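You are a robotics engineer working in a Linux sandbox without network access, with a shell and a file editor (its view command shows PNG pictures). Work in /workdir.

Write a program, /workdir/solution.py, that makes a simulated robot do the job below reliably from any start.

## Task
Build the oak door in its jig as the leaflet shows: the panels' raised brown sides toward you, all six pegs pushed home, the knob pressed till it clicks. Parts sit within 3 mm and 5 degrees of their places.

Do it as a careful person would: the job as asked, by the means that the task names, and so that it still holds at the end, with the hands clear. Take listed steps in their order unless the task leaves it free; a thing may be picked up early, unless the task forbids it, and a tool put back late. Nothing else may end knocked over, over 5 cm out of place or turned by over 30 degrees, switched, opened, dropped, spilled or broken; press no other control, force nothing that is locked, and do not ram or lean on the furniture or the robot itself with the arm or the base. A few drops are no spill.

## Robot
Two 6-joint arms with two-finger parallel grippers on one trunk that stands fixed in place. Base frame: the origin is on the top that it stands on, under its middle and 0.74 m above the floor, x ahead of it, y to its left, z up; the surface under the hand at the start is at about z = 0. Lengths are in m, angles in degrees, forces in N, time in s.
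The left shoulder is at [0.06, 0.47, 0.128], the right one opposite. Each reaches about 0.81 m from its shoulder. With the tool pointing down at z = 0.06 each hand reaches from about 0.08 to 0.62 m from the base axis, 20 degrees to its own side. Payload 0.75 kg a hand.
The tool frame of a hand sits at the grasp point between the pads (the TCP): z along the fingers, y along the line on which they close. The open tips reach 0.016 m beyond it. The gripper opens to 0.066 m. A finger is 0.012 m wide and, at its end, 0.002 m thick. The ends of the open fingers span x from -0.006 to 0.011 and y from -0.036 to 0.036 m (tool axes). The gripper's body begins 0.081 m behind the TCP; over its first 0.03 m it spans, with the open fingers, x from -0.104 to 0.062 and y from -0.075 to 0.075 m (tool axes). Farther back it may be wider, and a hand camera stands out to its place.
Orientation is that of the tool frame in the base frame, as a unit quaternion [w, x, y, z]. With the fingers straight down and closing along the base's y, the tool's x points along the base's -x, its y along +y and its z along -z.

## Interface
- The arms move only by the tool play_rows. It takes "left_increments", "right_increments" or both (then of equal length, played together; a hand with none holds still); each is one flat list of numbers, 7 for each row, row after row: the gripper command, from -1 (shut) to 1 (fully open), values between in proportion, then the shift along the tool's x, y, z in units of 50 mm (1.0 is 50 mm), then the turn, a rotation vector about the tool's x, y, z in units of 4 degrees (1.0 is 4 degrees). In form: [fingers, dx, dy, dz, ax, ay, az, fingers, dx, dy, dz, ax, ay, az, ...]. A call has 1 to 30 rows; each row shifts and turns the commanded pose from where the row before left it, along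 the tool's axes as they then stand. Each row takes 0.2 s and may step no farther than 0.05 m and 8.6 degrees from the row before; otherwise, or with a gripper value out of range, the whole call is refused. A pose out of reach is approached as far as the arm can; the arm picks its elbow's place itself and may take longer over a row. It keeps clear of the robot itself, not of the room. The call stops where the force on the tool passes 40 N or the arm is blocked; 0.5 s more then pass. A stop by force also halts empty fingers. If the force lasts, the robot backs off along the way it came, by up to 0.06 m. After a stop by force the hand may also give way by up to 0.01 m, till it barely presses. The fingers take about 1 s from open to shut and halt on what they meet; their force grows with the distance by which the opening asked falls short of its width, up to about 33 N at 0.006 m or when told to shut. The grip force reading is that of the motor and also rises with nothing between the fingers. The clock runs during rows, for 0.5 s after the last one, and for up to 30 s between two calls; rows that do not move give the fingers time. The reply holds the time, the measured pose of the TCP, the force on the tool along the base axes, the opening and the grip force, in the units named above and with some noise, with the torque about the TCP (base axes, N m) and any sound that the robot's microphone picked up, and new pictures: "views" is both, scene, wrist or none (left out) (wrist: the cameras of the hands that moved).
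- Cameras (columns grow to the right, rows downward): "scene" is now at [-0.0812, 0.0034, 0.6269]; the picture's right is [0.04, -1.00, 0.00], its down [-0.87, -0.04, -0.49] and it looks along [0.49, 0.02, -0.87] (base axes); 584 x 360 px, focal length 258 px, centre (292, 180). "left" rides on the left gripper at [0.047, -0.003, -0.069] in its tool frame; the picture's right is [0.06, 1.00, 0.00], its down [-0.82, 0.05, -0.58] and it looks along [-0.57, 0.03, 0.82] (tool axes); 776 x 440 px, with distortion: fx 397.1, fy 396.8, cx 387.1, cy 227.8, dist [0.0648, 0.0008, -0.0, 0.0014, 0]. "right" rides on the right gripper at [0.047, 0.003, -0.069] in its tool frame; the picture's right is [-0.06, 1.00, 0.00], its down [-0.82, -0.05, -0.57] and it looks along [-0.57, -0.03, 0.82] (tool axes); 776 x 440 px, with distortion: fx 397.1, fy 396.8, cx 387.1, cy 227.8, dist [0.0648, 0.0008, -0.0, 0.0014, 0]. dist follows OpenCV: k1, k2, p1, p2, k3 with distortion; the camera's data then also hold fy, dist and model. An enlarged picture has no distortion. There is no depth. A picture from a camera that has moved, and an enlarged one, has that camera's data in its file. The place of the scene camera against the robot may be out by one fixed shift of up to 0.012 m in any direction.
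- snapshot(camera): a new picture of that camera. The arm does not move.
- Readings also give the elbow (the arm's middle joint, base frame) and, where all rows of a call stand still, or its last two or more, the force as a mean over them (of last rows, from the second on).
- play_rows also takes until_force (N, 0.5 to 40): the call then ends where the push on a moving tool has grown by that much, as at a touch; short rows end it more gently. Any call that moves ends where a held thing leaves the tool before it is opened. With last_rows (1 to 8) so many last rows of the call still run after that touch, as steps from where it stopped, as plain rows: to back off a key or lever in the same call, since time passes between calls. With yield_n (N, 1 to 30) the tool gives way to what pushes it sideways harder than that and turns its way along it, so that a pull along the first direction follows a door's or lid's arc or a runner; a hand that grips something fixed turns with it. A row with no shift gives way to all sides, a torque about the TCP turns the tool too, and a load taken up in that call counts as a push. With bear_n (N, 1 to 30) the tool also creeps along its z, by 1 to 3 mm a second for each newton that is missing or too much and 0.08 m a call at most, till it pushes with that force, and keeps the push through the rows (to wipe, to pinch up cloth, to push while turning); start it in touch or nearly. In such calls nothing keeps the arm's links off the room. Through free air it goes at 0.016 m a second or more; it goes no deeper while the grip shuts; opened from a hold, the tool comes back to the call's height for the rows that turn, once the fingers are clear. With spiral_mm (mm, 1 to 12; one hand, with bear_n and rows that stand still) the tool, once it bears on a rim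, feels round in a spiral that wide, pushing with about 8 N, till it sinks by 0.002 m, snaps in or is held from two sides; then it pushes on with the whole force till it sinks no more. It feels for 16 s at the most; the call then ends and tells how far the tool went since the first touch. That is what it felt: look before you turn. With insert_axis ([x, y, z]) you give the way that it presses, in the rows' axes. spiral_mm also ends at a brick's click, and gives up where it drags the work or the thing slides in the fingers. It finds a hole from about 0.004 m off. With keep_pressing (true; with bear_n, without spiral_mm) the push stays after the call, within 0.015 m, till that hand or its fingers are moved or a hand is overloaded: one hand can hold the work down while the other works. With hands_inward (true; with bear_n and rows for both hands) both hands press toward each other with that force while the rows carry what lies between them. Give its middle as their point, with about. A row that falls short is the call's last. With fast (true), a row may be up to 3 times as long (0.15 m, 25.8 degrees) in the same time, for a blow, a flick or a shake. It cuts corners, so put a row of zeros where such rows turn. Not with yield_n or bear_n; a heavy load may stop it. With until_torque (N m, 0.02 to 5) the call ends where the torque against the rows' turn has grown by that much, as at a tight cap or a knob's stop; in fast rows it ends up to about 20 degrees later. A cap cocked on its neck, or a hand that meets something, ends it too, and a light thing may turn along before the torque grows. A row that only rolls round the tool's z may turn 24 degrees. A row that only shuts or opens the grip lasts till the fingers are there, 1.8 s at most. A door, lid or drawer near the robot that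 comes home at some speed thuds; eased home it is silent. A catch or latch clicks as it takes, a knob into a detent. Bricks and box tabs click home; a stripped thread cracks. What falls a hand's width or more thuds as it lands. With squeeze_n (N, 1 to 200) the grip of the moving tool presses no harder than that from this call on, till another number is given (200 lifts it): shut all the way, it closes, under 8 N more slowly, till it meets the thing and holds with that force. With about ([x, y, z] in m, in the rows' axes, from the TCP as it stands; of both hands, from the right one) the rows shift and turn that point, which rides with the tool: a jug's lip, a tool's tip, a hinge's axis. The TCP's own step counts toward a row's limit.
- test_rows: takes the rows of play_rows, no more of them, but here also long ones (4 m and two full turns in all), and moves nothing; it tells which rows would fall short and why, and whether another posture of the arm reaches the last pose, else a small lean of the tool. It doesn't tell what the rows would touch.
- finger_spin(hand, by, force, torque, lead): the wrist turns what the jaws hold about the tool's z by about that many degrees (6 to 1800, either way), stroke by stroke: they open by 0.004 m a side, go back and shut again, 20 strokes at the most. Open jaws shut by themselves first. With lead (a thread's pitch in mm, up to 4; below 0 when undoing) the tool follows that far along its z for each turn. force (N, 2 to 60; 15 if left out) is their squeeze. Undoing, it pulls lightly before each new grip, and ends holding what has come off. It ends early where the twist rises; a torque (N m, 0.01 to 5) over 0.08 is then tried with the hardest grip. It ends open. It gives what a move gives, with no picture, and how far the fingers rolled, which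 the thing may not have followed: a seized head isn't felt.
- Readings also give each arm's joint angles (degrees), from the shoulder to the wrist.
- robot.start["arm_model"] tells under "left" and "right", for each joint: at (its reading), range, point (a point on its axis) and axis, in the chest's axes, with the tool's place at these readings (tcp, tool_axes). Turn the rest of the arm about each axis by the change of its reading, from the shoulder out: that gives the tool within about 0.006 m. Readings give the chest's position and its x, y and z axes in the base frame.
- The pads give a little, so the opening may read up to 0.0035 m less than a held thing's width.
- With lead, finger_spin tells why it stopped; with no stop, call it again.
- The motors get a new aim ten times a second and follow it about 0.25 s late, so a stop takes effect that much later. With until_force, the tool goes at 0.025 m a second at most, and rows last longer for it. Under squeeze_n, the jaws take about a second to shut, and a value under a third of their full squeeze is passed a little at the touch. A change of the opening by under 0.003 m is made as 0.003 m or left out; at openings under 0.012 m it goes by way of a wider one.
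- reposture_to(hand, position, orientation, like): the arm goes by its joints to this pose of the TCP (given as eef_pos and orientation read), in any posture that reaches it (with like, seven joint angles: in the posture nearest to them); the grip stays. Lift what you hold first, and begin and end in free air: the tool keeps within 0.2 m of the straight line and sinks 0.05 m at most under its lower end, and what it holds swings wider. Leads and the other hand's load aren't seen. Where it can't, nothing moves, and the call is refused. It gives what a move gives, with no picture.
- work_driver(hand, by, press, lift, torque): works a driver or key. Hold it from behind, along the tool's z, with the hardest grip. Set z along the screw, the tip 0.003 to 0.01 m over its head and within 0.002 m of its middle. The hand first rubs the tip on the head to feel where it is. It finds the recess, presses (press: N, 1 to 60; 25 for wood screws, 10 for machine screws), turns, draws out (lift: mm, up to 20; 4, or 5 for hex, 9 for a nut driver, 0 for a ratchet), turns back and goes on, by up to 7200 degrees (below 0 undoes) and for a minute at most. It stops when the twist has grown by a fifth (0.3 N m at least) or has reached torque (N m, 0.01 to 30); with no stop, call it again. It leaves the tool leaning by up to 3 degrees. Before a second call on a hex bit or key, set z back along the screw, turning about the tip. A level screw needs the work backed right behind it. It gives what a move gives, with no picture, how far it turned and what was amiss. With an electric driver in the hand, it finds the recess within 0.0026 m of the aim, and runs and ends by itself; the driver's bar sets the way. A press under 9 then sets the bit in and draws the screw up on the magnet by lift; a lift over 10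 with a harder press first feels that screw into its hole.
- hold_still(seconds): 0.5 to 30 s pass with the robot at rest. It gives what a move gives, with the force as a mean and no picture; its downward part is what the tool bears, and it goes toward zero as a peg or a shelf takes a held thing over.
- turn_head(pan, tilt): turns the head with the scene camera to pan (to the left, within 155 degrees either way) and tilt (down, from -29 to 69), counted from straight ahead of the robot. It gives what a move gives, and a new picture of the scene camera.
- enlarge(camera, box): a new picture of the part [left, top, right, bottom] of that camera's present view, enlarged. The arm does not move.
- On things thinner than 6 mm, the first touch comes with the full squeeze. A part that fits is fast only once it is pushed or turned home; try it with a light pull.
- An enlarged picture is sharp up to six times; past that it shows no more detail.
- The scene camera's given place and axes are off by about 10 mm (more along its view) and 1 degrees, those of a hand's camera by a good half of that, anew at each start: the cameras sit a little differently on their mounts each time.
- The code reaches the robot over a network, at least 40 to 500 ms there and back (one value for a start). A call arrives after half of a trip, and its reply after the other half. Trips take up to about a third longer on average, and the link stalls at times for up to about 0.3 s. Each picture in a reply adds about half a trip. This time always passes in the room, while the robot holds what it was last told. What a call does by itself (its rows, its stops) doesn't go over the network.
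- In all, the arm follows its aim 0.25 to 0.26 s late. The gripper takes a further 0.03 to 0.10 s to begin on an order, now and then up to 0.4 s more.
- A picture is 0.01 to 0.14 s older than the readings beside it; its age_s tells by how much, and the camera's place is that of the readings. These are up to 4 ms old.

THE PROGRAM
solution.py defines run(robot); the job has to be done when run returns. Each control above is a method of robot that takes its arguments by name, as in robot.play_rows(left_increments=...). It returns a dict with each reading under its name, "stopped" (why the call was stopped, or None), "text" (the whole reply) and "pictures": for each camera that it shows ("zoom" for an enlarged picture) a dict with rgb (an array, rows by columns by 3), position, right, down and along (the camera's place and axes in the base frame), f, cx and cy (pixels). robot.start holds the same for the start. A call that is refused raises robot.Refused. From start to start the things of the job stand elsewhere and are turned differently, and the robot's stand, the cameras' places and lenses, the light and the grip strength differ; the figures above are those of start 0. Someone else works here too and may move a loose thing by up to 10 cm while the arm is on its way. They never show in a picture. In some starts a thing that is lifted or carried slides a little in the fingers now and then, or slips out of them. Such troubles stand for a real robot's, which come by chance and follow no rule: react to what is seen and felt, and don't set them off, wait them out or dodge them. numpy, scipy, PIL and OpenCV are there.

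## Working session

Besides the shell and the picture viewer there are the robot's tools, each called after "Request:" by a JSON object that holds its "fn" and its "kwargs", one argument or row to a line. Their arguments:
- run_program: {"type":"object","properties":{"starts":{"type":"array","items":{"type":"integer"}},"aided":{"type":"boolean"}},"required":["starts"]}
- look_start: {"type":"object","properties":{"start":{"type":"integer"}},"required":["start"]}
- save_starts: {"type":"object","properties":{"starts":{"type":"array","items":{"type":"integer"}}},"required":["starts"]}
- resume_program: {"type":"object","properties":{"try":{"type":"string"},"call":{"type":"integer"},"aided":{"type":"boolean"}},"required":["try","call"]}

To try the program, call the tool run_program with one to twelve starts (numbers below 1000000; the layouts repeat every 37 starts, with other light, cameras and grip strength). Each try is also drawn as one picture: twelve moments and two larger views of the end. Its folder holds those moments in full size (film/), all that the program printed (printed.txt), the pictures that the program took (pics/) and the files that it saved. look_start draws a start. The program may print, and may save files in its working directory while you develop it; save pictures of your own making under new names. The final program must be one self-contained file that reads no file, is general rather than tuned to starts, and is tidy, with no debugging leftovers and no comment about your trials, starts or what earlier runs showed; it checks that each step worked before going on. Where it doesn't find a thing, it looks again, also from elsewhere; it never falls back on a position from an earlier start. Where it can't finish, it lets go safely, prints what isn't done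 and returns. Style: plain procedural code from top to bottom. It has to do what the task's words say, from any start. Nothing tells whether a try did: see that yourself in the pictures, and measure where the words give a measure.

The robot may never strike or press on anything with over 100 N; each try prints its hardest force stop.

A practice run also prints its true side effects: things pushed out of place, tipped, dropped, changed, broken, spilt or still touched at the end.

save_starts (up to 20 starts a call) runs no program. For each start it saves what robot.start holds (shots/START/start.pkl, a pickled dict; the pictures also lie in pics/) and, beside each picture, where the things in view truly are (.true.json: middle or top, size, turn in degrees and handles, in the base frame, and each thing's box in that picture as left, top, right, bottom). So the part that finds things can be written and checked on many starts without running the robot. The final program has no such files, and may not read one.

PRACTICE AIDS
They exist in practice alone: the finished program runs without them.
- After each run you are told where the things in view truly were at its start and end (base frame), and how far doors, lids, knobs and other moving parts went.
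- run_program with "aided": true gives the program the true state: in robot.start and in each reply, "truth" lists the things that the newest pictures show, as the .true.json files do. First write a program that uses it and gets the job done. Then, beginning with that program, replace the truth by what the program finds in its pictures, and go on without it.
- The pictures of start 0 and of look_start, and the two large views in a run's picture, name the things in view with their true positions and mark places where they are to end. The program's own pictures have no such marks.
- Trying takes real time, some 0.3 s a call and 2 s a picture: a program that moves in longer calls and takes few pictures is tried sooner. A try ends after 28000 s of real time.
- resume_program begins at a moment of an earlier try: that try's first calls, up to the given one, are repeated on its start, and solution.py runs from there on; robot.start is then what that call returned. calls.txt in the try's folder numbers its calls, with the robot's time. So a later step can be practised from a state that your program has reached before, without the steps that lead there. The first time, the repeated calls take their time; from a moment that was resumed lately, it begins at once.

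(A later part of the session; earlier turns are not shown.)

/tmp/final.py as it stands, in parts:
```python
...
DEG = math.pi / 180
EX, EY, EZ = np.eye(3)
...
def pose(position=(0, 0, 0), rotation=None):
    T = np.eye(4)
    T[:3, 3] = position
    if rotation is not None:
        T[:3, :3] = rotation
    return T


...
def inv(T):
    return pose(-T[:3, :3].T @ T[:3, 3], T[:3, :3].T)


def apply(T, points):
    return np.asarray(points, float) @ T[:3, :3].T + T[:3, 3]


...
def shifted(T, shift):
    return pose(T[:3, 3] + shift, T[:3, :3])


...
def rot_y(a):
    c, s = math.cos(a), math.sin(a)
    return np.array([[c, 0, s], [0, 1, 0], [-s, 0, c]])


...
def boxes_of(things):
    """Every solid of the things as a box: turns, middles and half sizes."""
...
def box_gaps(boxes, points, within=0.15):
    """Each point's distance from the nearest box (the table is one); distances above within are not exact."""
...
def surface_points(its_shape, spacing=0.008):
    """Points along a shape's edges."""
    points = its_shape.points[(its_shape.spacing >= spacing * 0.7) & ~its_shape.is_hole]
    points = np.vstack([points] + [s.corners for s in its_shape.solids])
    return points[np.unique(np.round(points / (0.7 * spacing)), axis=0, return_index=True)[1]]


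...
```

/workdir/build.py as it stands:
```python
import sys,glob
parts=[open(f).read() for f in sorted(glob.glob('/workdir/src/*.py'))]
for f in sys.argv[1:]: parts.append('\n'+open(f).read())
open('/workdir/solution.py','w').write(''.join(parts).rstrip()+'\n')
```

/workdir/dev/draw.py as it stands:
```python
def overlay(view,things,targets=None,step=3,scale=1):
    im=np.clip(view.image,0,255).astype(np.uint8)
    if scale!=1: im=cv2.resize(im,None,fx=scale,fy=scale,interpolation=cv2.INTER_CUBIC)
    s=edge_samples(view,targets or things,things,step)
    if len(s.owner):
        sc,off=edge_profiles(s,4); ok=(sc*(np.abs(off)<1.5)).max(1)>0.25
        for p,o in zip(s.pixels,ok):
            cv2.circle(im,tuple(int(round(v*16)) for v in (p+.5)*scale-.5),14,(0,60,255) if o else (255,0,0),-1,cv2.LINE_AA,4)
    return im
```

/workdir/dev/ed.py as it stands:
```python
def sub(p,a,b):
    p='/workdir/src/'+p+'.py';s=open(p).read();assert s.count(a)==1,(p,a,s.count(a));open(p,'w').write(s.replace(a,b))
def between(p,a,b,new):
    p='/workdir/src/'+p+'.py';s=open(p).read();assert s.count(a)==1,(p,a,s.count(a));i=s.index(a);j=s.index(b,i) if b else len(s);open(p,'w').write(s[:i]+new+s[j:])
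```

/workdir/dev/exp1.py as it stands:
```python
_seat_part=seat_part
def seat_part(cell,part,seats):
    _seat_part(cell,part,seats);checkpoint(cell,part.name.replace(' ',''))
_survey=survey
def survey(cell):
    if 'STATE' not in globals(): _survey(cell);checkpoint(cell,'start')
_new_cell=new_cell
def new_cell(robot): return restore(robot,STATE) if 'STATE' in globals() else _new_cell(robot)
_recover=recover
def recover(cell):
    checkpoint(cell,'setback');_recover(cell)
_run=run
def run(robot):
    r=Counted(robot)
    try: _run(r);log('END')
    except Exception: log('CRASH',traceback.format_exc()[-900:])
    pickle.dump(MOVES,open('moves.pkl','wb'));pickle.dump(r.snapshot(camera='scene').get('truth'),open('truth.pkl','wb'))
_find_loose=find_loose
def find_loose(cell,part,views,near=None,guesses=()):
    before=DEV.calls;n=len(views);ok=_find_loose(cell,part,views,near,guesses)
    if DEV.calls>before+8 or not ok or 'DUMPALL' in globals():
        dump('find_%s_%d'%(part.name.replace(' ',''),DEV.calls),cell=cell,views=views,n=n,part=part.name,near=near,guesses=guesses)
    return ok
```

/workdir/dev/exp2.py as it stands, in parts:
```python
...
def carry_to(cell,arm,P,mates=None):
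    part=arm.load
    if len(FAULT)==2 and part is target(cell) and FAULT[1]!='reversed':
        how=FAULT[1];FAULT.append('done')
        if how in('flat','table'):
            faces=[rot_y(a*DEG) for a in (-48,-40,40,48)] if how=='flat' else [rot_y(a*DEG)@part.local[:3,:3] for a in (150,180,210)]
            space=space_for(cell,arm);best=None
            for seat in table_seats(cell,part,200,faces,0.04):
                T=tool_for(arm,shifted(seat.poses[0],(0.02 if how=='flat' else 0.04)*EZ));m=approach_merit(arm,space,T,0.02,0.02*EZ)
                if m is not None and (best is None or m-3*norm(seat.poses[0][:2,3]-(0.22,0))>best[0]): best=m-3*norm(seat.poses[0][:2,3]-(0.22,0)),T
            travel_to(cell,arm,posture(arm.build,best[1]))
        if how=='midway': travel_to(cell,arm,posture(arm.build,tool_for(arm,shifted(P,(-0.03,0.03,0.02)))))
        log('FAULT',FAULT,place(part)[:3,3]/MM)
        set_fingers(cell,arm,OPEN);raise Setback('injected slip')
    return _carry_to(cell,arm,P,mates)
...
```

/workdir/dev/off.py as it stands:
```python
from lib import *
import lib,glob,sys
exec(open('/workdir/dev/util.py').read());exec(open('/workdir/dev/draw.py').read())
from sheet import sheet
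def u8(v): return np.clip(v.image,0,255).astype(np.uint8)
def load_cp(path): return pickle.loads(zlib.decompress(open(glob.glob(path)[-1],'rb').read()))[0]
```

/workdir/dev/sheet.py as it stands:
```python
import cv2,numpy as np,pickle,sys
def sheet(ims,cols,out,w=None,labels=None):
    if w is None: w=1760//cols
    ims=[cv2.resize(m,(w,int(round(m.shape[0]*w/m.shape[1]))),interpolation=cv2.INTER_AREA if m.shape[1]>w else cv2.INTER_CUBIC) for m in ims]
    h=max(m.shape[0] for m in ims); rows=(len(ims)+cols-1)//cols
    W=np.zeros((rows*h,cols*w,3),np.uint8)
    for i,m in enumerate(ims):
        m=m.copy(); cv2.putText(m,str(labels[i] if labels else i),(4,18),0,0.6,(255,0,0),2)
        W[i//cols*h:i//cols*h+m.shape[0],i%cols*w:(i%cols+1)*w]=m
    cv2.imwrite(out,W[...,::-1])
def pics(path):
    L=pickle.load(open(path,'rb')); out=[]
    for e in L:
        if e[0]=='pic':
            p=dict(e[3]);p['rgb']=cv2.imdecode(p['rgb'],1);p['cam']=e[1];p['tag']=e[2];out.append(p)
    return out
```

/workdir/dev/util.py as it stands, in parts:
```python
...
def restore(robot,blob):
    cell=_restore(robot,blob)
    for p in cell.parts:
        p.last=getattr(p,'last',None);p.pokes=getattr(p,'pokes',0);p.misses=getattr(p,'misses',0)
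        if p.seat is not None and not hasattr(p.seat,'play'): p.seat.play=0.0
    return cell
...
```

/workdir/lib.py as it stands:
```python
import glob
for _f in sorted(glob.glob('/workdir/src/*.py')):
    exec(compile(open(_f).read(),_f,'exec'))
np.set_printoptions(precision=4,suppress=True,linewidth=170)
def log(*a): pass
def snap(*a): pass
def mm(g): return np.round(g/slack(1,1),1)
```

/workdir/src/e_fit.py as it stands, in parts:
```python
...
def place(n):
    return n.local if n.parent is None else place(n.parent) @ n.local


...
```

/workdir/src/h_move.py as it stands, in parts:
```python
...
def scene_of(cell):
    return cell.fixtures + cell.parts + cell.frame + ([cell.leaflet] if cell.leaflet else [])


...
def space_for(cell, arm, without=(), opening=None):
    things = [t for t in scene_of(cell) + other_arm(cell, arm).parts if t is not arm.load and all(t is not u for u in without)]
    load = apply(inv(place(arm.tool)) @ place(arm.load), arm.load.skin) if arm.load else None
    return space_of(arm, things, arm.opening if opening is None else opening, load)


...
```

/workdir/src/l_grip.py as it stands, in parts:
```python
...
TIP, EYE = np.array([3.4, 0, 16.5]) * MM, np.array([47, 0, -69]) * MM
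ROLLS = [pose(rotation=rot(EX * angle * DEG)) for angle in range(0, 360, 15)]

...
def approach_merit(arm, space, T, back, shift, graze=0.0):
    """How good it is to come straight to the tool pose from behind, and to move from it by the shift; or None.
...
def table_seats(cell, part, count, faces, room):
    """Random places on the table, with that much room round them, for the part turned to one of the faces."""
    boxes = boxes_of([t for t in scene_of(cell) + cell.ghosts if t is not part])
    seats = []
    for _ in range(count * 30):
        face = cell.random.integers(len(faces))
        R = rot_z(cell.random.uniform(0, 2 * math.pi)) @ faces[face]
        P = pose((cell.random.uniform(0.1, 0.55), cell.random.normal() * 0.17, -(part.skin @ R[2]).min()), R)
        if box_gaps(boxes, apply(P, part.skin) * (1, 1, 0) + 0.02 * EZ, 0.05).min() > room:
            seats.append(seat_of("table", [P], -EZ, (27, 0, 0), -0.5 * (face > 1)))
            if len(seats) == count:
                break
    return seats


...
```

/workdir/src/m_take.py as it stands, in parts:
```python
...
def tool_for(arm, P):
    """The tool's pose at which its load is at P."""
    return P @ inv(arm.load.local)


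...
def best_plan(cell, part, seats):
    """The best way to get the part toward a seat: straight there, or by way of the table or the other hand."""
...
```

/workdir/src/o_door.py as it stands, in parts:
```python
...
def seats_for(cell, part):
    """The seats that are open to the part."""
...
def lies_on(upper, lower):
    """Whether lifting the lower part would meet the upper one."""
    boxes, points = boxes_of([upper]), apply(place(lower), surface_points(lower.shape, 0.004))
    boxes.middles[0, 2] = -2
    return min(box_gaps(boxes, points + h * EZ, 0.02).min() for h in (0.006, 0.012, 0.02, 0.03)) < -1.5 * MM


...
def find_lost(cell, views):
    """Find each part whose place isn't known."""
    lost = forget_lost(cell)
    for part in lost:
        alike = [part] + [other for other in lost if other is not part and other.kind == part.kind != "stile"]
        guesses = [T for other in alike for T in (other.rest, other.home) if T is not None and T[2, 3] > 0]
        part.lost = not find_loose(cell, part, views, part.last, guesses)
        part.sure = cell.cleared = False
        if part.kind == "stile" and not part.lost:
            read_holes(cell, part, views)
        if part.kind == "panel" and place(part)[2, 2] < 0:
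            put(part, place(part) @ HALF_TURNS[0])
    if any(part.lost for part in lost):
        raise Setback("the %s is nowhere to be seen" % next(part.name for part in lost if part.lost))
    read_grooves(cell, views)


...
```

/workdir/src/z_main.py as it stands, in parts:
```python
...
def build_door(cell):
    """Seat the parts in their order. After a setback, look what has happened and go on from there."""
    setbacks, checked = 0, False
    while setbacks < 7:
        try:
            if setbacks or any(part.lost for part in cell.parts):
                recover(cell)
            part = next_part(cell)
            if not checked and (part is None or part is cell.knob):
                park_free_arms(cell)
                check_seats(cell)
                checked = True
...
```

```bash
cd /workdir; grep -n "def box_gaps" -A14 src/*.py | cut -d- -f3-; grep -n "def boxes_of" -A10 src/*.py | cut -d- -f3-; grep -l "PLAN set down" runs/*/log.txt; grep -l "no free place" runs/*/log.txt; cat > /tmp/t3.py <<'E'
from off import *
cell=load_cp('runs/031_start75/cp_start_*.bin');p=cell.lower
for room in (0.018,0.02,0.03,0.04,0.045): print(room,len(table_seats(cell,p,50,[np.eye(3)],room)))
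E
./py 100 /tmp/t3.py
```

```text
src/f_body.py:55:def box_gaps(boxes, points, within=0.15):
    """Each point's distance from the nearest box (the table is one); distances above within are not exact."""
    low, high = points.min(0) - within, points.max(0) + within
    extent = np.einsum("bij,bj->bi", np.abs(boxes.turns), boxes.halves)
    near = np.all((boxes.middles + extent > low) & (boxes.middles - extent < high), axis=1)
    if not near.any():
        return np.full(len(points), within)
    outside = np.abs((points[None] - boxes.middles[near, None]) @ boxes.turns[near]) - boxes.halves[near, None]
    deepest = np.maximum(np.maximum(outside[..., 0], outside[..., 1]), outside[..., 2])
    outside = np.maximum(outside, 0)
    return (np.sqrt(np.einsum("bpi,bpi->bp", outside, outside)) + np.minimum(deepest, 0)).min(0)


def hand_balls(opening):
    finger = FINGER_BALLS + (0, opening / 2, 0, 0)
src/f_body.py:43:def boxes_of(things):
    """Every solid of the things as a box: turns, middles and half sizes."""
    turns, middles, halves = [np.eye(3)], [np.array([0, 0, -1.0])], [np.array([9, 9, 1.0])]
    for t in things:
        T = place(t)
        for s in t.shape.solids:
            turns.append(T[:3, :3])
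            middles.append(apply(T, s.middle))
            halves.append(np.ptp(s.corners, axis=0) / 2)
    return Record(turns=np.array(turns), middles=np.array(middles), halves=np.array(halves))

runs/029_start33/log.txt
runs/029_start35/log.txt
0.018 30
0.02 22
0.03 0
0.04 0
0.045 0
```

```bash
cd /workdir/dev; python3 - <<'E'
from ed import *
sub('l_grip','''    boxes = boxes_of([t for t in scene_of(cell) + cell.ghosts if t is not part])
    seats = []
''','''    boxes = boxes_of([t for t in scene_of(cell) + cell.ghosts if t is not part], table=False)
    seats = []
''')
sub('o_door','''    boxes, points = boxes_of([upper]), apply(place(lower), surface_points(lower.shape, 0.004))
    boxes.middles[0, 2] = -2
''','''    boxes, points = boxes_of([upper], table=False), apply(place(lower), surface_points(lower.shape, 0.004))
''')
sub('f_body','''def boxes_of(things):
    """Every solid of the things as a box: turns, middles and half sizes."""
    turns, middles, halves = [np.eye(3)], [np.array([0, 0, -1.0])], [np.array([9, 9, 1.0])]
''','''def boxes_of(things, table=True):
    """Every solid of the things as a box: turns, middles and half sizes. The first is the table, or lies far below."""
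    turns, middles, halves = [np.eye(3)], [np.array([0, 0, -1.0 if table else -2.0])], [np.array([9, 9, 1.0])]
''')
E
cd ..; sed -i 's/for seat in table_seats(cell,part,200,faces,0.04)/for seat in table_seats(cell,part,200,faces,0.03)/' dev/exp2.py
cat > /tmp/t4.py <<'E'
from off import *
import time
for run,cp,which,how in (('75','start','lower','flat'),('81','start','lower','flat'),('88','panel2','upper','flat'),('76','peg*','peg','table'),('89','peg*','knob','table')):
    f=sorted(glob.glob('runs/031_start%s/cp_%s_*.bin'%(run,cp)),key=lambda f:int(f.split('_')[-1][:-4]))[-1]
    cell=load_cp(f);part=cell.pegs[1] if which=='peg' else getattr(cell,which)
    plan=best_plan(cell,part,seats_for(cell,part));arm=plan.arm
    arm.load,arm.hold,part.parent,part.local=part,plan.grip,arm.tool,inv(plan.grip.pose);arm.opening=plan.grip.width
    faces=[rot_y(a*DEG) for a in (-48,-40,40,48)] if how=='flat' else [rot_y(a*DEG)@part.local[:3,:3] for a in (150,180,210)]
    space=space_for(cell,arm);n=0;seats=table_seats(cell,part,200,faces,0.03)
    for seat in seats:
        T=tool_for(arm,shifted(seat.poses[0],(0.02 if how=='flat' else 0.04)*EZ));m=approach_merit(arm,space,T,0.02,0.02*EZ);n+=m is not None
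    print(f,len(seats),n)
E
./py 300 /tmp/t4.py
```

```text
runs/031_start75/cp_start_100.bin 9 5
runs/031_start81/cp_start_102.bin 127 45
runs/031_start88/cp_panel2_422.bin 200 96
runs/031_start76/cp_peg1_618.bin 200 62
runs/031_start89/cp_peg6_954.bin 200 93
```

```bash
cd /workdir; python3 build.py dev/util.py dev/exp1.py dev/exp2.py
```

```text
(no output)
```

Request:
{"fn": "run_program", "kwargs": {
  "starts": [75,81,88,76],
  "aided": true
}}

```text
start 75: the program ran to its end; ended at 791 s after 356 calls; force stops 0; side effects: none; picture: runs/034_start75/film.png
truly, at the start (base frame, m): plain door stile middle [0.45, 0.17, 0.031], turned -90.0 degrees; knob stile middle [0.51, 0.17, 0.031], turned -90.0 degrees; end rail middle [0.531, -0.484, 0.01], turned -37.0 degrees; double-grooved rail middle [0.397, -0.425, 0.026], turned 90.0 degrees; end rail middle [0.194, 0.02, 0.01], turned -20.0 degrees; raised door panel middle [0.357, -0.35, 0.08], turned -90.0 degrees; raised door panel middle [0.433, -0.35, 0.08], turned -90.0 degrees; walnut peg middle [0.277, 0.248, 0.03], turned -90.0 degrees; walnut peg middle [0.277, 0.292, 0.03], turned -90.0 degrees; walnut peg middle [0.277, 0.338, 0.03], turned -90.0 degrees; walnut peg middle [0.277, 0.383, 0.03], turned -90.0 degrees; walnut peg middle [0.367, 0.247, 0.03], turned -90.0 degrees; walnut peg middle [0.367, 0.293, 0.03], turned -90.0 degrees; door knob middle [0.356, 0.383, 0.029], turned -90.0 degrees; door leaflet middle [0.671, -0.081, 0.133], turned -87.0 degrees
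truly, at the end (base frame, m): plain door stile middle [0.35, -0.02, 0.035], turned 90.0 degrees; knob stile middle [0.51, 0.17, 0.031], turned -90.0 degrees; end rail middle [0.531, -0.484, 0.01], turned -37.0 degrees; double-grooved rail middle [0.124, 0.208, 0.023], turned -79.0 degrees; end rail middle [0.194, 0.02, 0.01], turned -20.0 degrees; raised door panel middle [0.357, -0.35, 0.08], turned -90.0 degrees; raised door panel middle [0.433, -0.35, 0.08], turned -90.0 degrees; walnut peg middle [0.277, 0.248, 0.03], turned -90.0 degrees; walnut peg middle [0.277, 0.292, 0.03], turned -90.0 degrees; walnut peg middle [0.277, 0.338, 0.03], turned -90.0 degrees; walnut peg middle [0.277, 0.383, 0.03], turned -90.0 degrees; walnut peg middle [0.367, 0.247, 0.03], turned -90.0 degrees; walnut peg middle [0.367, 0.293, 0.03], turned -90.0 degrees; door knob middle [0.356, 0.383, 0.029], turned -90.0 degrees
FAULT ['plain', 'flat']
Setback: injected slip

start 81: the program ran to its end; ended at 661 s after 281 calls; force stops 0; side effects: none; picture: runs/034_start81/film.png
truly, at the start (base frame, m): plain door stile middle [0.154, 0.107, 0.023], turned -83.0 degrees; knob stile middle [0.46, 0.17, 0.031], turned -90.0 degrees; end rail middle [0.47, -0.162, 0.01], turned -23.0 degrees; double-grooved rail middle [0.393, -0.202, 0.01], turned -30.0 degrees; end rail middle [0.538, -0.32, 0.011], turned 105.0 degrees; raised door panel middle [0.308, -0.35, 0.08], turned -90.0 degrees; raised door panel middle [0.383, -0.35, 0.08], turned -90.0 degrees; walnut peg middle [0.227, 0.248, 0.03], turned -90.0 degrees; walnut peg middle [0.227, 0.292, 0.03], turned -90.0 degrees; walnut peg middle [0.227, 0.338, 0.03], turned -90.0 degrees; walnut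 peg middle [0.227, 0.383, 0.03], turned -90.0 degrees; walnut peg middle [0.317, 0.247, 0.03], turned -90.0 degrees; walnut peg middle [0.317, 0.293, 0.03], turned -90.0 degrees; door knob middle [0.306, 0.383, 0.029], turned -90.0 degrees; door leaflet middle [0.624, -0.08, 0.133], turned -90.0 degrees
truly, at the end (base frame, m): plain door stile middle [0.3, -0.02, 0.035], turned -90.0 degrees; knob stile middle [0.46, 0.17, 0.031], turned -90.0 degrees; end rail middle [0.47, -0.162, 0.01], turned -23.0 degrees; double-grooved rail middle [0.393, -0.202, 0.01], turned -30.0 degrees; end rail middle [0.139, -0.15, 0.01], turned 20.0 degrees; raised door panel middle [0.308, -0.35, 0.08], turned -90.0 degrees; raised door panel middle [0.383, -0.35, 0.08], turned -90.0 degrees; walnut peg middle [0.227, 0.248, 0.03], turned -90.0 degrees; walnut peg middle [0.227, 0.292, 0.03], turned -90.0 degrees; walnut peg middle [0.227, 0.338, 0.03], turned -90.0 degrees; walnut peg middle [0.227, 0.383, 0.03], turned -90.0 degrees; walnut peg middle [0.317, 0.247, 0.03], turned -90.0 degrees; walnut peg middle [0.317, 0.293, 0.03], turned -90.0 degrees; door knob middle [0.306, 0.383, 0.029], turned -90.0 degrees
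FAULT ['plain', 'flat']
Setback: injected slip

start 88: the program ran to its end; ended at 1144 s after 570 calls; force stops 0; side effects: none; picture: runs/034_start88/film.png
truly, at the start (base frame, m): plain door stile middle [0.45, 0.02, 0.031], turned -90.0 degrees; knob stile middle [0.51, 0.02, 0.031], turned -90.0 degrees; end rail middle [0.142, -0.144, 0.01], turned -124.0 degrees; double-grooved rail middle [0.483, -0.297, 0.01], turned 3.0 degrees; end rail middle [0.557, -0.547, 0.01], turned 45.0 degrees; raised door panel middle [0.358, -0.5, 0.08], turned -90.0 degrees; raised door panel middle [0.433, -0.5, 0.08], turned -90.0 degrees; walnut peg middle [0.277, 0.098, 0.03], turned -90.0 degrees; walnut peg middle [0.277, 0.142, 0.03], turned -90.0 degrees; walnut peg middle [0.277, 0.188, 0.03], turned -90.0 degrees; walnut peg middle [0.277, 0.233, 0.03], turned -90.0 degrees; walnut peg middle [0.367, 0.097, 0.03], turned -90.0 degrees; walnut peg middle [0.367, 0.143, 0.03], turned -90.0 degrees; door knob middle [0.356, 0.233, 0.029], turned -90.0 degrees; door leaflet middle [0.662, -0.198, 0.133], turned -86.0 degrees
truly, at the end (base frame, m): plain door stile middle [0.35, -0.17, 0.035], turned -90.0 degrees; knob stile middle [0.35, -0.17, 0.205], turned -90.0 degrees; end rail middle [0.35, -0.327, 0.12], turned 90.0 degrees; double-grooved rail middle [0.35, -0.17, 0.12], turned -90.0 degrees; end rail middle [0.35, -0.012, 0.12], turned -90.0 degrees; raised door panel middle [0.347, -0.091, 0.119], turned -90.0 degrees; raised door panel middle [0.347, -0.248, 0.119], turned -90.0 degrees; walnut peg middle [0.277, 0.098, 0.03], turned -90.0 degrees; walnut peg middle [0.277, 0.142, 0.03], turned -90.0 degrees;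 walnut peg middle [0.277, 0.188, 0.03], turned -90.0 degrees; walnut peg middle [0.277, 0.233, 0.03], turned -90.0 degrees; walnut peg middle [0.367, 0.097, 0.03], turned -90.0 degrees; walnut peg middle [0.367, 0.143, 0.03], turned -90.0 degrees; door knob middle [0.356, 0.233, 0.029], turned -90.0 degrees
FAULT ['knobstile', 'flat']
Setback: injected slip

start 76: the program ran to its end; ended at 3292 s after 956 calls; force stops 0; side effects: door rail1 on the floor; picture: runs/034_start76/film.png
truly, at the start (base frame, m): plain door stile middle [0.45, 0.22, 0.031], turned -90.0 degrees; knob stile middle [0.51, 0.22, 0.031], turned -90.0 degrees; end rail middle [0.46, -0.437, 0.01], turned 102.0 degrees; double-grooved rail middle [0.205, -0.299, 0.029], turned -105.0 degrees; end rail middle [0.197, -0.019, 0.01], turned -2.0 degrees; raised door panel middle [0.358, -0.3, 0.08], turned -90.0 degrees; raised door panel middle [0.433, -0.3, 0.08], turned -90.0 degrees; walnut peg middle [0.277, 0.298, 0.03], turned -90.0 degrees; walnut peg middle [0.277, 0.342, 0.03], turned -90.0 degrees; walnut peg middle [0.277, 0.388, 0.03], turned -90.0 degrees; walnut peg middle [0.277, 0.433, 0.03], turned -90.0 degrees; walnut peg middle [0.367, 0.297, 0.03], turned -90.0 degrees; walnut peg middle [0.367, 0.343, 0.03], turned -90.0 degrees; door knob middle [0.356, 0.433, 0.029], turned -90.0 degrees; door leaflet middle [0.663, -0.007, 0.133], turned -91.0 degrees
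truly, at the end (base frame, m): plain door stile middle [0.45, 0.22, 0.031], turned -90.0 degrees; knob stile middle [0.51, 0.22, 0.031], turned -90.0 degrees; double-grooved rail middle [0.099, -0.144, 0.01], turned -179.0 degrees; end rail middle [0.197, -0.019, 0.01], turned -2.0 degrees; raised door panel middle [0.358, -0.3, 0.08], turned -90.0 degrees; raised door panel middle [0.433, -0.3, 0.08], turned -90.0 degrees; walnut peg middle [0.277, 0.298, 0.03], turned -90.0 degrees; walnut peg middle [0.277, 0.342, 0.03], turned -90.0 degrees; walnut peg middle [0.277, 0.388, 0.03], turned -90.0 degrees; walnut peg middle [0.277, 0.433, 0.03], turned -90.0 degrees; walnut peg middle [0.367, 0.297, 0.03], turned -90.0 degrees; walnut peg middle [0.367, 0.343, 0.03], turned -90.0 degrees; door knob middle [0.356, 0.433, 0.029], turned -90.0 degrees
FAULT ['peg', 'table']
Setback: the right arm was stopped: stopped in row 11 (right hand): the held thing left the tool; the commanded pose is now the measured one
Setback: the rail 3 is nowhere to be seen
Setback: the rail 3 is nowhere to be seen
Setback: the rail 3 is nowhere to be seen
Setback: the rail 3 is nowhere to be seen
Setback: the rail 3 is nowhere to be seen
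Setback: the rail 3 is nowhere to be seen
Not done: plain stile, knob stile, panel 1, panel 2, peg 1, peg 2, peg 3, peg 4, peg 5, peg 6, knob, rail 1, rail 2, rail 3
```

```bash
cd /workdir; grep -nE 'PLAN|SETBACK|shut|at grip' runs/034_start76/log.txt | cut -c1-170 | head -12; grep -n SETBACK -B12 runs/034_start76/log.txt | cut -c1-170 | head -30; ls -la --time-style=full-iso runs/034_start*/log.txt; ls -la --time-style=full-iso runs/034_start76/cp_*
```

```text
42:102/224 PLAN rail 1 right table False 2.89 grip 1 [0 0 0] tool z [0 -0 -1]
46:110/246   at grip [0.3 -0.3 0.8 0.1 0.3 0.2]
47:112/249   shut 44.2
49:114/253 SETBACK the right arm was stopped: stopped in row 11 (right hand): the held thing left the tool; the commanded pose is now the measured one
60:140/295 PLAN rail 1 right table False 2.91 grip 1 [0 0 0] tool z [0 -0 -1]
64:148/317   at grip [-0.9 0.9 1.1 0.5 -0.4 0]
65:150/320   shut 44.2
69:167/348 PLAN rail 3 right table False 2.46 grip 1 [0 0 0] tool z [-0.47 0.17 -0.87]
73:178/389   at grip [0.5 -0.2 0.4 -0.1 -0 0.2]
74:180/392   shut 44.5
176:319/911 SETBACK the rail 3 is nowhere to be seen
262:447/1381 SETBACK the rail 3 is nowhere to be seen
37-75/172 grooves [0.22 0.52 1 0 0 0] ((-1, 1), (-1,), (-1,)) [1 1 0 1 1 1]
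38-81/181 grooves [0.22 0.52 1 0 1 0] ((-1, 1), (-1,), (-1,)) [1 1 0 1 0 1]
39-86/190 grooves [1.23 0.52 1 0 1 0] ((-1, 1), (-1,), (-1,)) [0 1 0 1 0 1]
40-92/203 grooves [1.23 0.73 1 0 1 0] ((-1, 1), (-1,), (-1,)) [0 1 0 0 0 0]
41-98/214 grooves [1.23 1.73 1 0 1 0] ((-1, 1), (-1,), (-1,)) [0 0 0 0 0 0]
42-102/224 PLAN rail 1 right table False 2.89 grip 1 [0 0 0] tool z [0 -0 -1]
43-106/241   fit rail 1 0.94 0.69 124 [-0.2 -0.1 -0.2 0.5 -0.4 0.2] sd [0.4 0.1 0.8 0.1 0.5 1.3]
44-108/244   fit rail 1 0.95 0.84 133 [0.2 0 -0.2 0.1 -0 0.1] sd [0.2 0.1 0.6 0.1 0.3 0.7]
45-110/246   fit rail 1 0.93 0.76 162 [0.2 -0.1 0.2 -0.1 0.1 -0] sd [0.1 0.1 0.5 0.1 0.2 0.5]
46-110/246   at grip [0.3 -0.3 0.8 0.1 0.3 0.2]
47-112/249   shut 44.2
48-113/252    STOP stopped in row 11 (right hand): the held thing left the tool; the commanded pose is now the measured one
49:114/253 SETBACK the right arm was stopped: stopped in row 11 (right hand): the held thing left the tool; the commanded pose is now the measured one
--
164-303/833 seek rail 3 [272 -216 12] None None
165-303/833 seek rail 3 [0 48 12] [-27 46 108] (np.float64(-0.15), 0.11, 394, True)
166-303/833 seek rail 3 [-24 -272 12] [-40 -264 38] (np.float64(-0.17), 0.08, 336, True)
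167-303/833 seek rail 3 [576 -192 12] None None
168-303/833 seek rail 3 [-24 -120 12] [-36 -97 43] (np.float64(-0.03), 0.18, 358, True)
169-311/869 seek rail 3 [202.27 -683.57 9.61] [265 -710 143] (np.float64(-0.29), 0.08, 511, True)
170-311/869 seek rail 3 [272 -216 12] None None
171-311/869 seek rail 3 [0 48 12] [-52 19 24] (np.float64(-0.21), 0.08, 367, True)
172-311/869 seek rail 3 [-24 -272 12] [-40 -264 38] (np.float64(-0.17), 0.08, 336, True)
173-311/869 seek rail 3 [-24 464 12] [-37 426 42] (np.float64(-0.44), 0.06, 425, True)
174-311/869 seek rail 3 [576 -192 12] None None
175-311/869 seek rail 3 [-24 -120 12] [-36 -97 43] (np.float64(-0.03), 0.18, 358, True)
176:319/911 SETBACK the rail 3 is nowhere to be seen
--
250-430/1295 seek rail 3 [202.27 -683.57 9.61] [265 -708 136] (np.float64(-0.35), 0.02, 271, True)
251-430/1295 seek rail 3 [272 -208 12] None None
-rw-r--r-- 1 agent agent 10352 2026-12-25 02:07:03.583580369 +0000 runs/034_start75/log.txt
-rw-r--r-- 1 agent agent 48816 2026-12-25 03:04:16.679725172 +0000 runs/034_start76/log.txt
-rw-r--r-- 1 agent agent 11674 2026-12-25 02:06:19.979763694 +0000 runs/034_start81/log.txt
-rw-r--r-- 1 agent agent 26748 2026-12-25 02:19:50.879612733 +0000 runs/034_start88/log.txt
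-rw-r--r-- 1 agent agent 477477 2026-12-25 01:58:46.955559422 +0000 runs/034_start76/cp_setback_114.bin
-rw-r--r-- 1 agent agent 481390 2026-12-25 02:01:29.603566283 +0000 runs/034_start76/cp_setback_194.bin
-rw-r--r-- 1 agent agent 487246 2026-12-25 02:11:44.371592213 +0000 runs/034_start76/cp_setback_319.bin
-rw-r--r-- 1 agent agent 492347 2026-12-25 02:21:13.295616209 +0000 runs/034_start76/cp_setback_447.bin
-rw-r--r-- 1 agent agent 496883 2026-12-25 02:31:44.967642852 +0000 runs/034_start76/cp_setback_573.bin
-rw-r--r-- 1 agent agent 501387 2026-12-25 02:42:36.539670334 +0000 runs/034_start76/cp_setback_698.bin
-rw-r--r-- 1 agent agent 501386 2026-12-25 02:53:08.551696991 +0000 runs/034_start76/cp_setback_824.bin
-rw-r--r-- 1 agent agent 452509 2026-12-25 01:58:11.839557941 +0000 runs/034_start76/cp_start_98.bin
```

View /workdir/runs/034_start76/film.png

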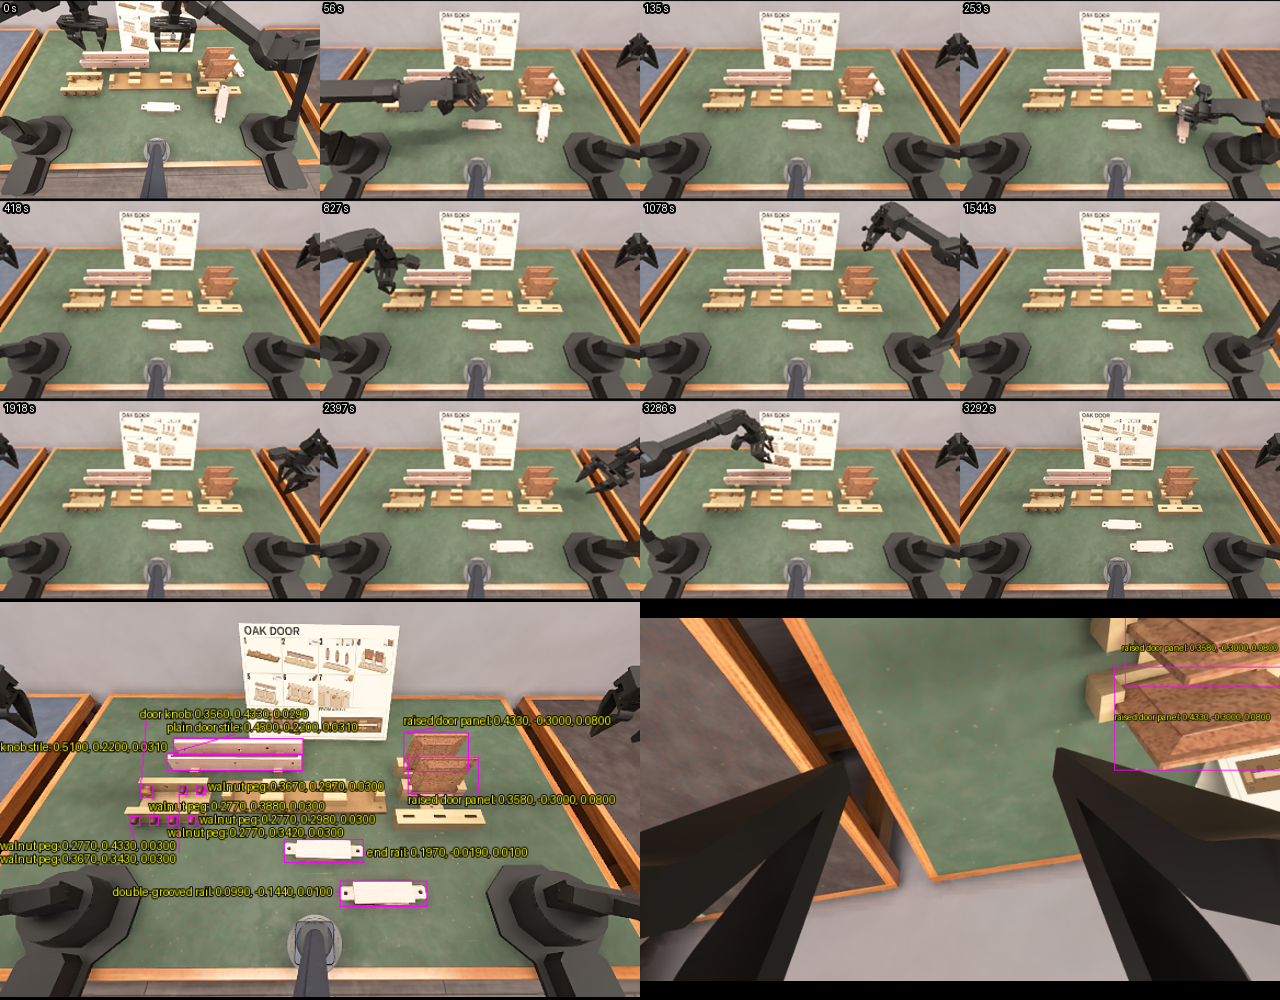

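```bash
cd /workdir/dev; python3 - <<'E'
from ed import *
sub('l_grip','''        if box_gaps(boxes, apply(P, part.skin) * (1, 1, 0) + 0.02 * EZ, 0.05).min() > room:
''','''        points = apply(P, part.skin) * (1, 1, 0) + 0.02 * EZ
        if np.all((points[:, :2] > LAY_LOW) & (points[:, :2] < LAY_HIGH)) and box_gaps(boxes, points, 0.05).min() > room:
''')
sub('l_grip','''ROLLS = [pose(''','''LAY_LOW, LAY_HIGH = np.array([0.0, -0.48]), np.array([0.64, 0.48])  # well inside the table's edges
ROLLS = [pose(''')
sub('o_door','''    if any(part.lost for part in lost):
        raise''','''    cell.vain_searches = cell.vain_searches + 1 if any(part.lost for part in lost) else 0
    if cell.vain_searches:
        raise''')
sub('z_main','''    while setbacks < 7:''','''    while setbacks < 7 and cell.vain_searches < 3:''')
E
cd ..; grep -n "def new_cell" -A14 src/*.py | cut -d- -f3-; ls -la --time-style=full-iso runs/030_start*/cp_start* | awk '{print $7,$9}' | sort | head -12;  ls -la --time-style=full-iso runs/030_start*/log.txt | awk '{print $7,$9}' | sort; grep -h "PLAN set down" runs/*/log.txt; grep -n "def park_free_arms" -B0 src/*.py; cat > /tmp/t5.py <<'E'
import json,glob,numpy as np
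R=[]
for f in glob.glob('/workdir/shots/*/pics/*scene.true.json'):
    t=json.load(open(f));t=t if isinstance(t,list) else t.get('things',t)
    for a in t:
        if 'rail' in a['name'] or 'stile' in a['name']: R.append(a.get('centre',a.get('middle'))[:2])
R=np.array(R);print(R.min(0),R.max(0),len(R))
E
./py 30 /tmp/t5.py
```

```text
src/h_move.py:33:def new_cell(robot):
    arms = {hand: new_arm(hand, robot.start) for hand in HANDS}
    cell = Record(robot=robot, arms=arms, fixtures=[], parts=[], rails=[], ghosts=[], leaflet=None, clicks=0,
                  frame=[thing("post", POST, np.eye(4))] + [arm.pedestal for arm in arms.values()],
                  cleared=False, random=np.random.default_rng(5))
    take_readings(cell, robot.start)
    return cell


def pose_arm(arm):
    """Set the arm's nodes to its readings."""
    T, points, axes = chain(arm.build, arm.q)
    arm.wrist.local = T @ inv(arm.tool.local)
    for side, parts in arm.fingers.items():
        for part in parts:
22:07:07.854973182 runs/030_start70/cp_start_89.bin
22:08:33.982976814 runs/030_start42/cp_start_101.bin
22:09:00.538977934 runs/030_start39/cp_start_102.bin
22:09:21.550978821 runs/030_start38/cp_start_95.bin
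22:09:43.494979746 runs/030_start48/cp_start_106.bin
22:09:58.926980397 runs/030_start46/cp_start_100.bin
22:10:29.750981697 runs/030_start57/cp_start_99.bin
22:10:32.786981825 runs/030_start49/cp_start_86.bin
22:11:16.026983649 runs/030_start45/cp_start_98.bin
22:13:29.190989266 runs/030_start68/cp_start_103.bin
22:14:25.218991629 runs/030_start72/cp_start_116.bin
22:15:25.966994191 runs/030_start65/cp_start_107.bin
22:50:44.388527841 runs/030_start42/log.txt
22:52:14.039087324 runs/030_start39/log.txt
22:56:11.119097324 runs/030_start38/log.txt
22:57:09.481142210 runs/030_start65/log.txt
22:58:47.019103899 runs/030_start48/log.txt
22:59:20.409606868 runs/030_start46/log.txt
23:00:14.279107580 runs/030_start68/log.txt
23:00:37.071944471 runs/030_start45/log.txt
23:01:09.271768172 runs/030_start72/log.txt
23:02:21.255112935 runs/030_start49/log.txt
23:06:24.419498643 runs/030_start70/log.txt
23:43:30.995217105 runs/030_start57/log.txt
603/1108 PLAN set down panel 2 [176.97 108.69 105.67]
763/1359 PLAN set down panel 2 [156.48 111.93 85.34]
927/1615 PLAN set down panel 2 [151.48 1.3 80.92]
274/514 PLAN set down plain stile [110.68 141.83 52.17]
src/m_take.py:295:def park_free_arms(cell):
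[ 0.037 -0.652] [0.557 0.398] 198
```

```bash
cd /workdir/dev; python3 - <<'E'
from ed import *
sub('h_move','''cleared=False, random=''','''cleared=False, vain_searches=0, random=''')
E
cd ..; sed -i 's/^    cell=_restore(robot,blob)$/    cell=_restore(robot,blob);cell.vain_searches=0/' dev/util.py
python3 build.py dev/util.py dev/exp1.py; (MD=/tmp/m ./py 130 dev/mock1.py 24 >/tmp/m1.out 2>&1 &) ; ./py 100 /tmp/t4.py; sleep 100; grep -E 'PLAN|SETBACK|CRASH' /tmp/m/log.txt | cut -c1-150; tail -3 /tmp/m1.out | cut -c1-200
```

```text
runs/031_start75/cp_start_100.bin 0 0
runs/031_start81/cp_start_102.bin 112 38
runs/031_start88/cp_panel2_422.bin 200 81
runs/031_start76/cp_peg1_618.bin 200 61
runs/031_start89/cp_peg6_954.bin 200 93
96/126 PLAN rail 2 right table False 2.4 grip 1 [0 0 -15] tool z [0 0 -1]
124/165 PLAN plain stile left jig False 3.17 grip 0 [0 0 5] tool z [0 -0.5 -0.87]
170/206 PLAN rail 1 right mortise False 3.97 grip 1 [0 0 0] tool z [1 0 -0]
    def _all_dispatcher(a, axis=None, out=None, keepdims=None, *,
    
KeyboardInterrupt
```

```bash
cd /workdir; python3 final.py && ./py 30 - <<'E'
import ast,re
s=open('/workdir/solution.py').read();g={};exec(compile(s,'solution.py','exec'),g);print('ok',len(s.splitlines()),'run' in g, re.findall(r'\b(?:log|snap|open|DEV|truth)\(',s)[:5], 'truth' in s)
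E
cp solution.py old/final_0311.py
```

```text
unread fields set()
2960 lines
ok 2959 True ['log(', 'log(', 'log(', 'log(', 'log('] False
```

```bash
cd /workdir; grep -nE '\b(log|snap)\(' solution.py | cut -c1-140
```

```text
189:COLOUR = np.log([[104, 130, 104], [240, 208, 146], [205, 156, 96], [244, 216, 208], [206, 138, 100],
451:    return opponent(COLOUR[material] + np.log(0.68 + 0.32 * normal[:, 2:] * np.where(normal[:, 2:] > 0, 1, 0.5)))
506:    features = opponent(np.log(colours + 14))
1376:    logs = np.log(overview.image + 14)
1492:    logs = np.log(cv2.GaussianBlur(view.image, (0, 0), 1.0) + 6)
1757:            shades = np.log(values_at(view, view.image.mean(2), points) + 10)
```

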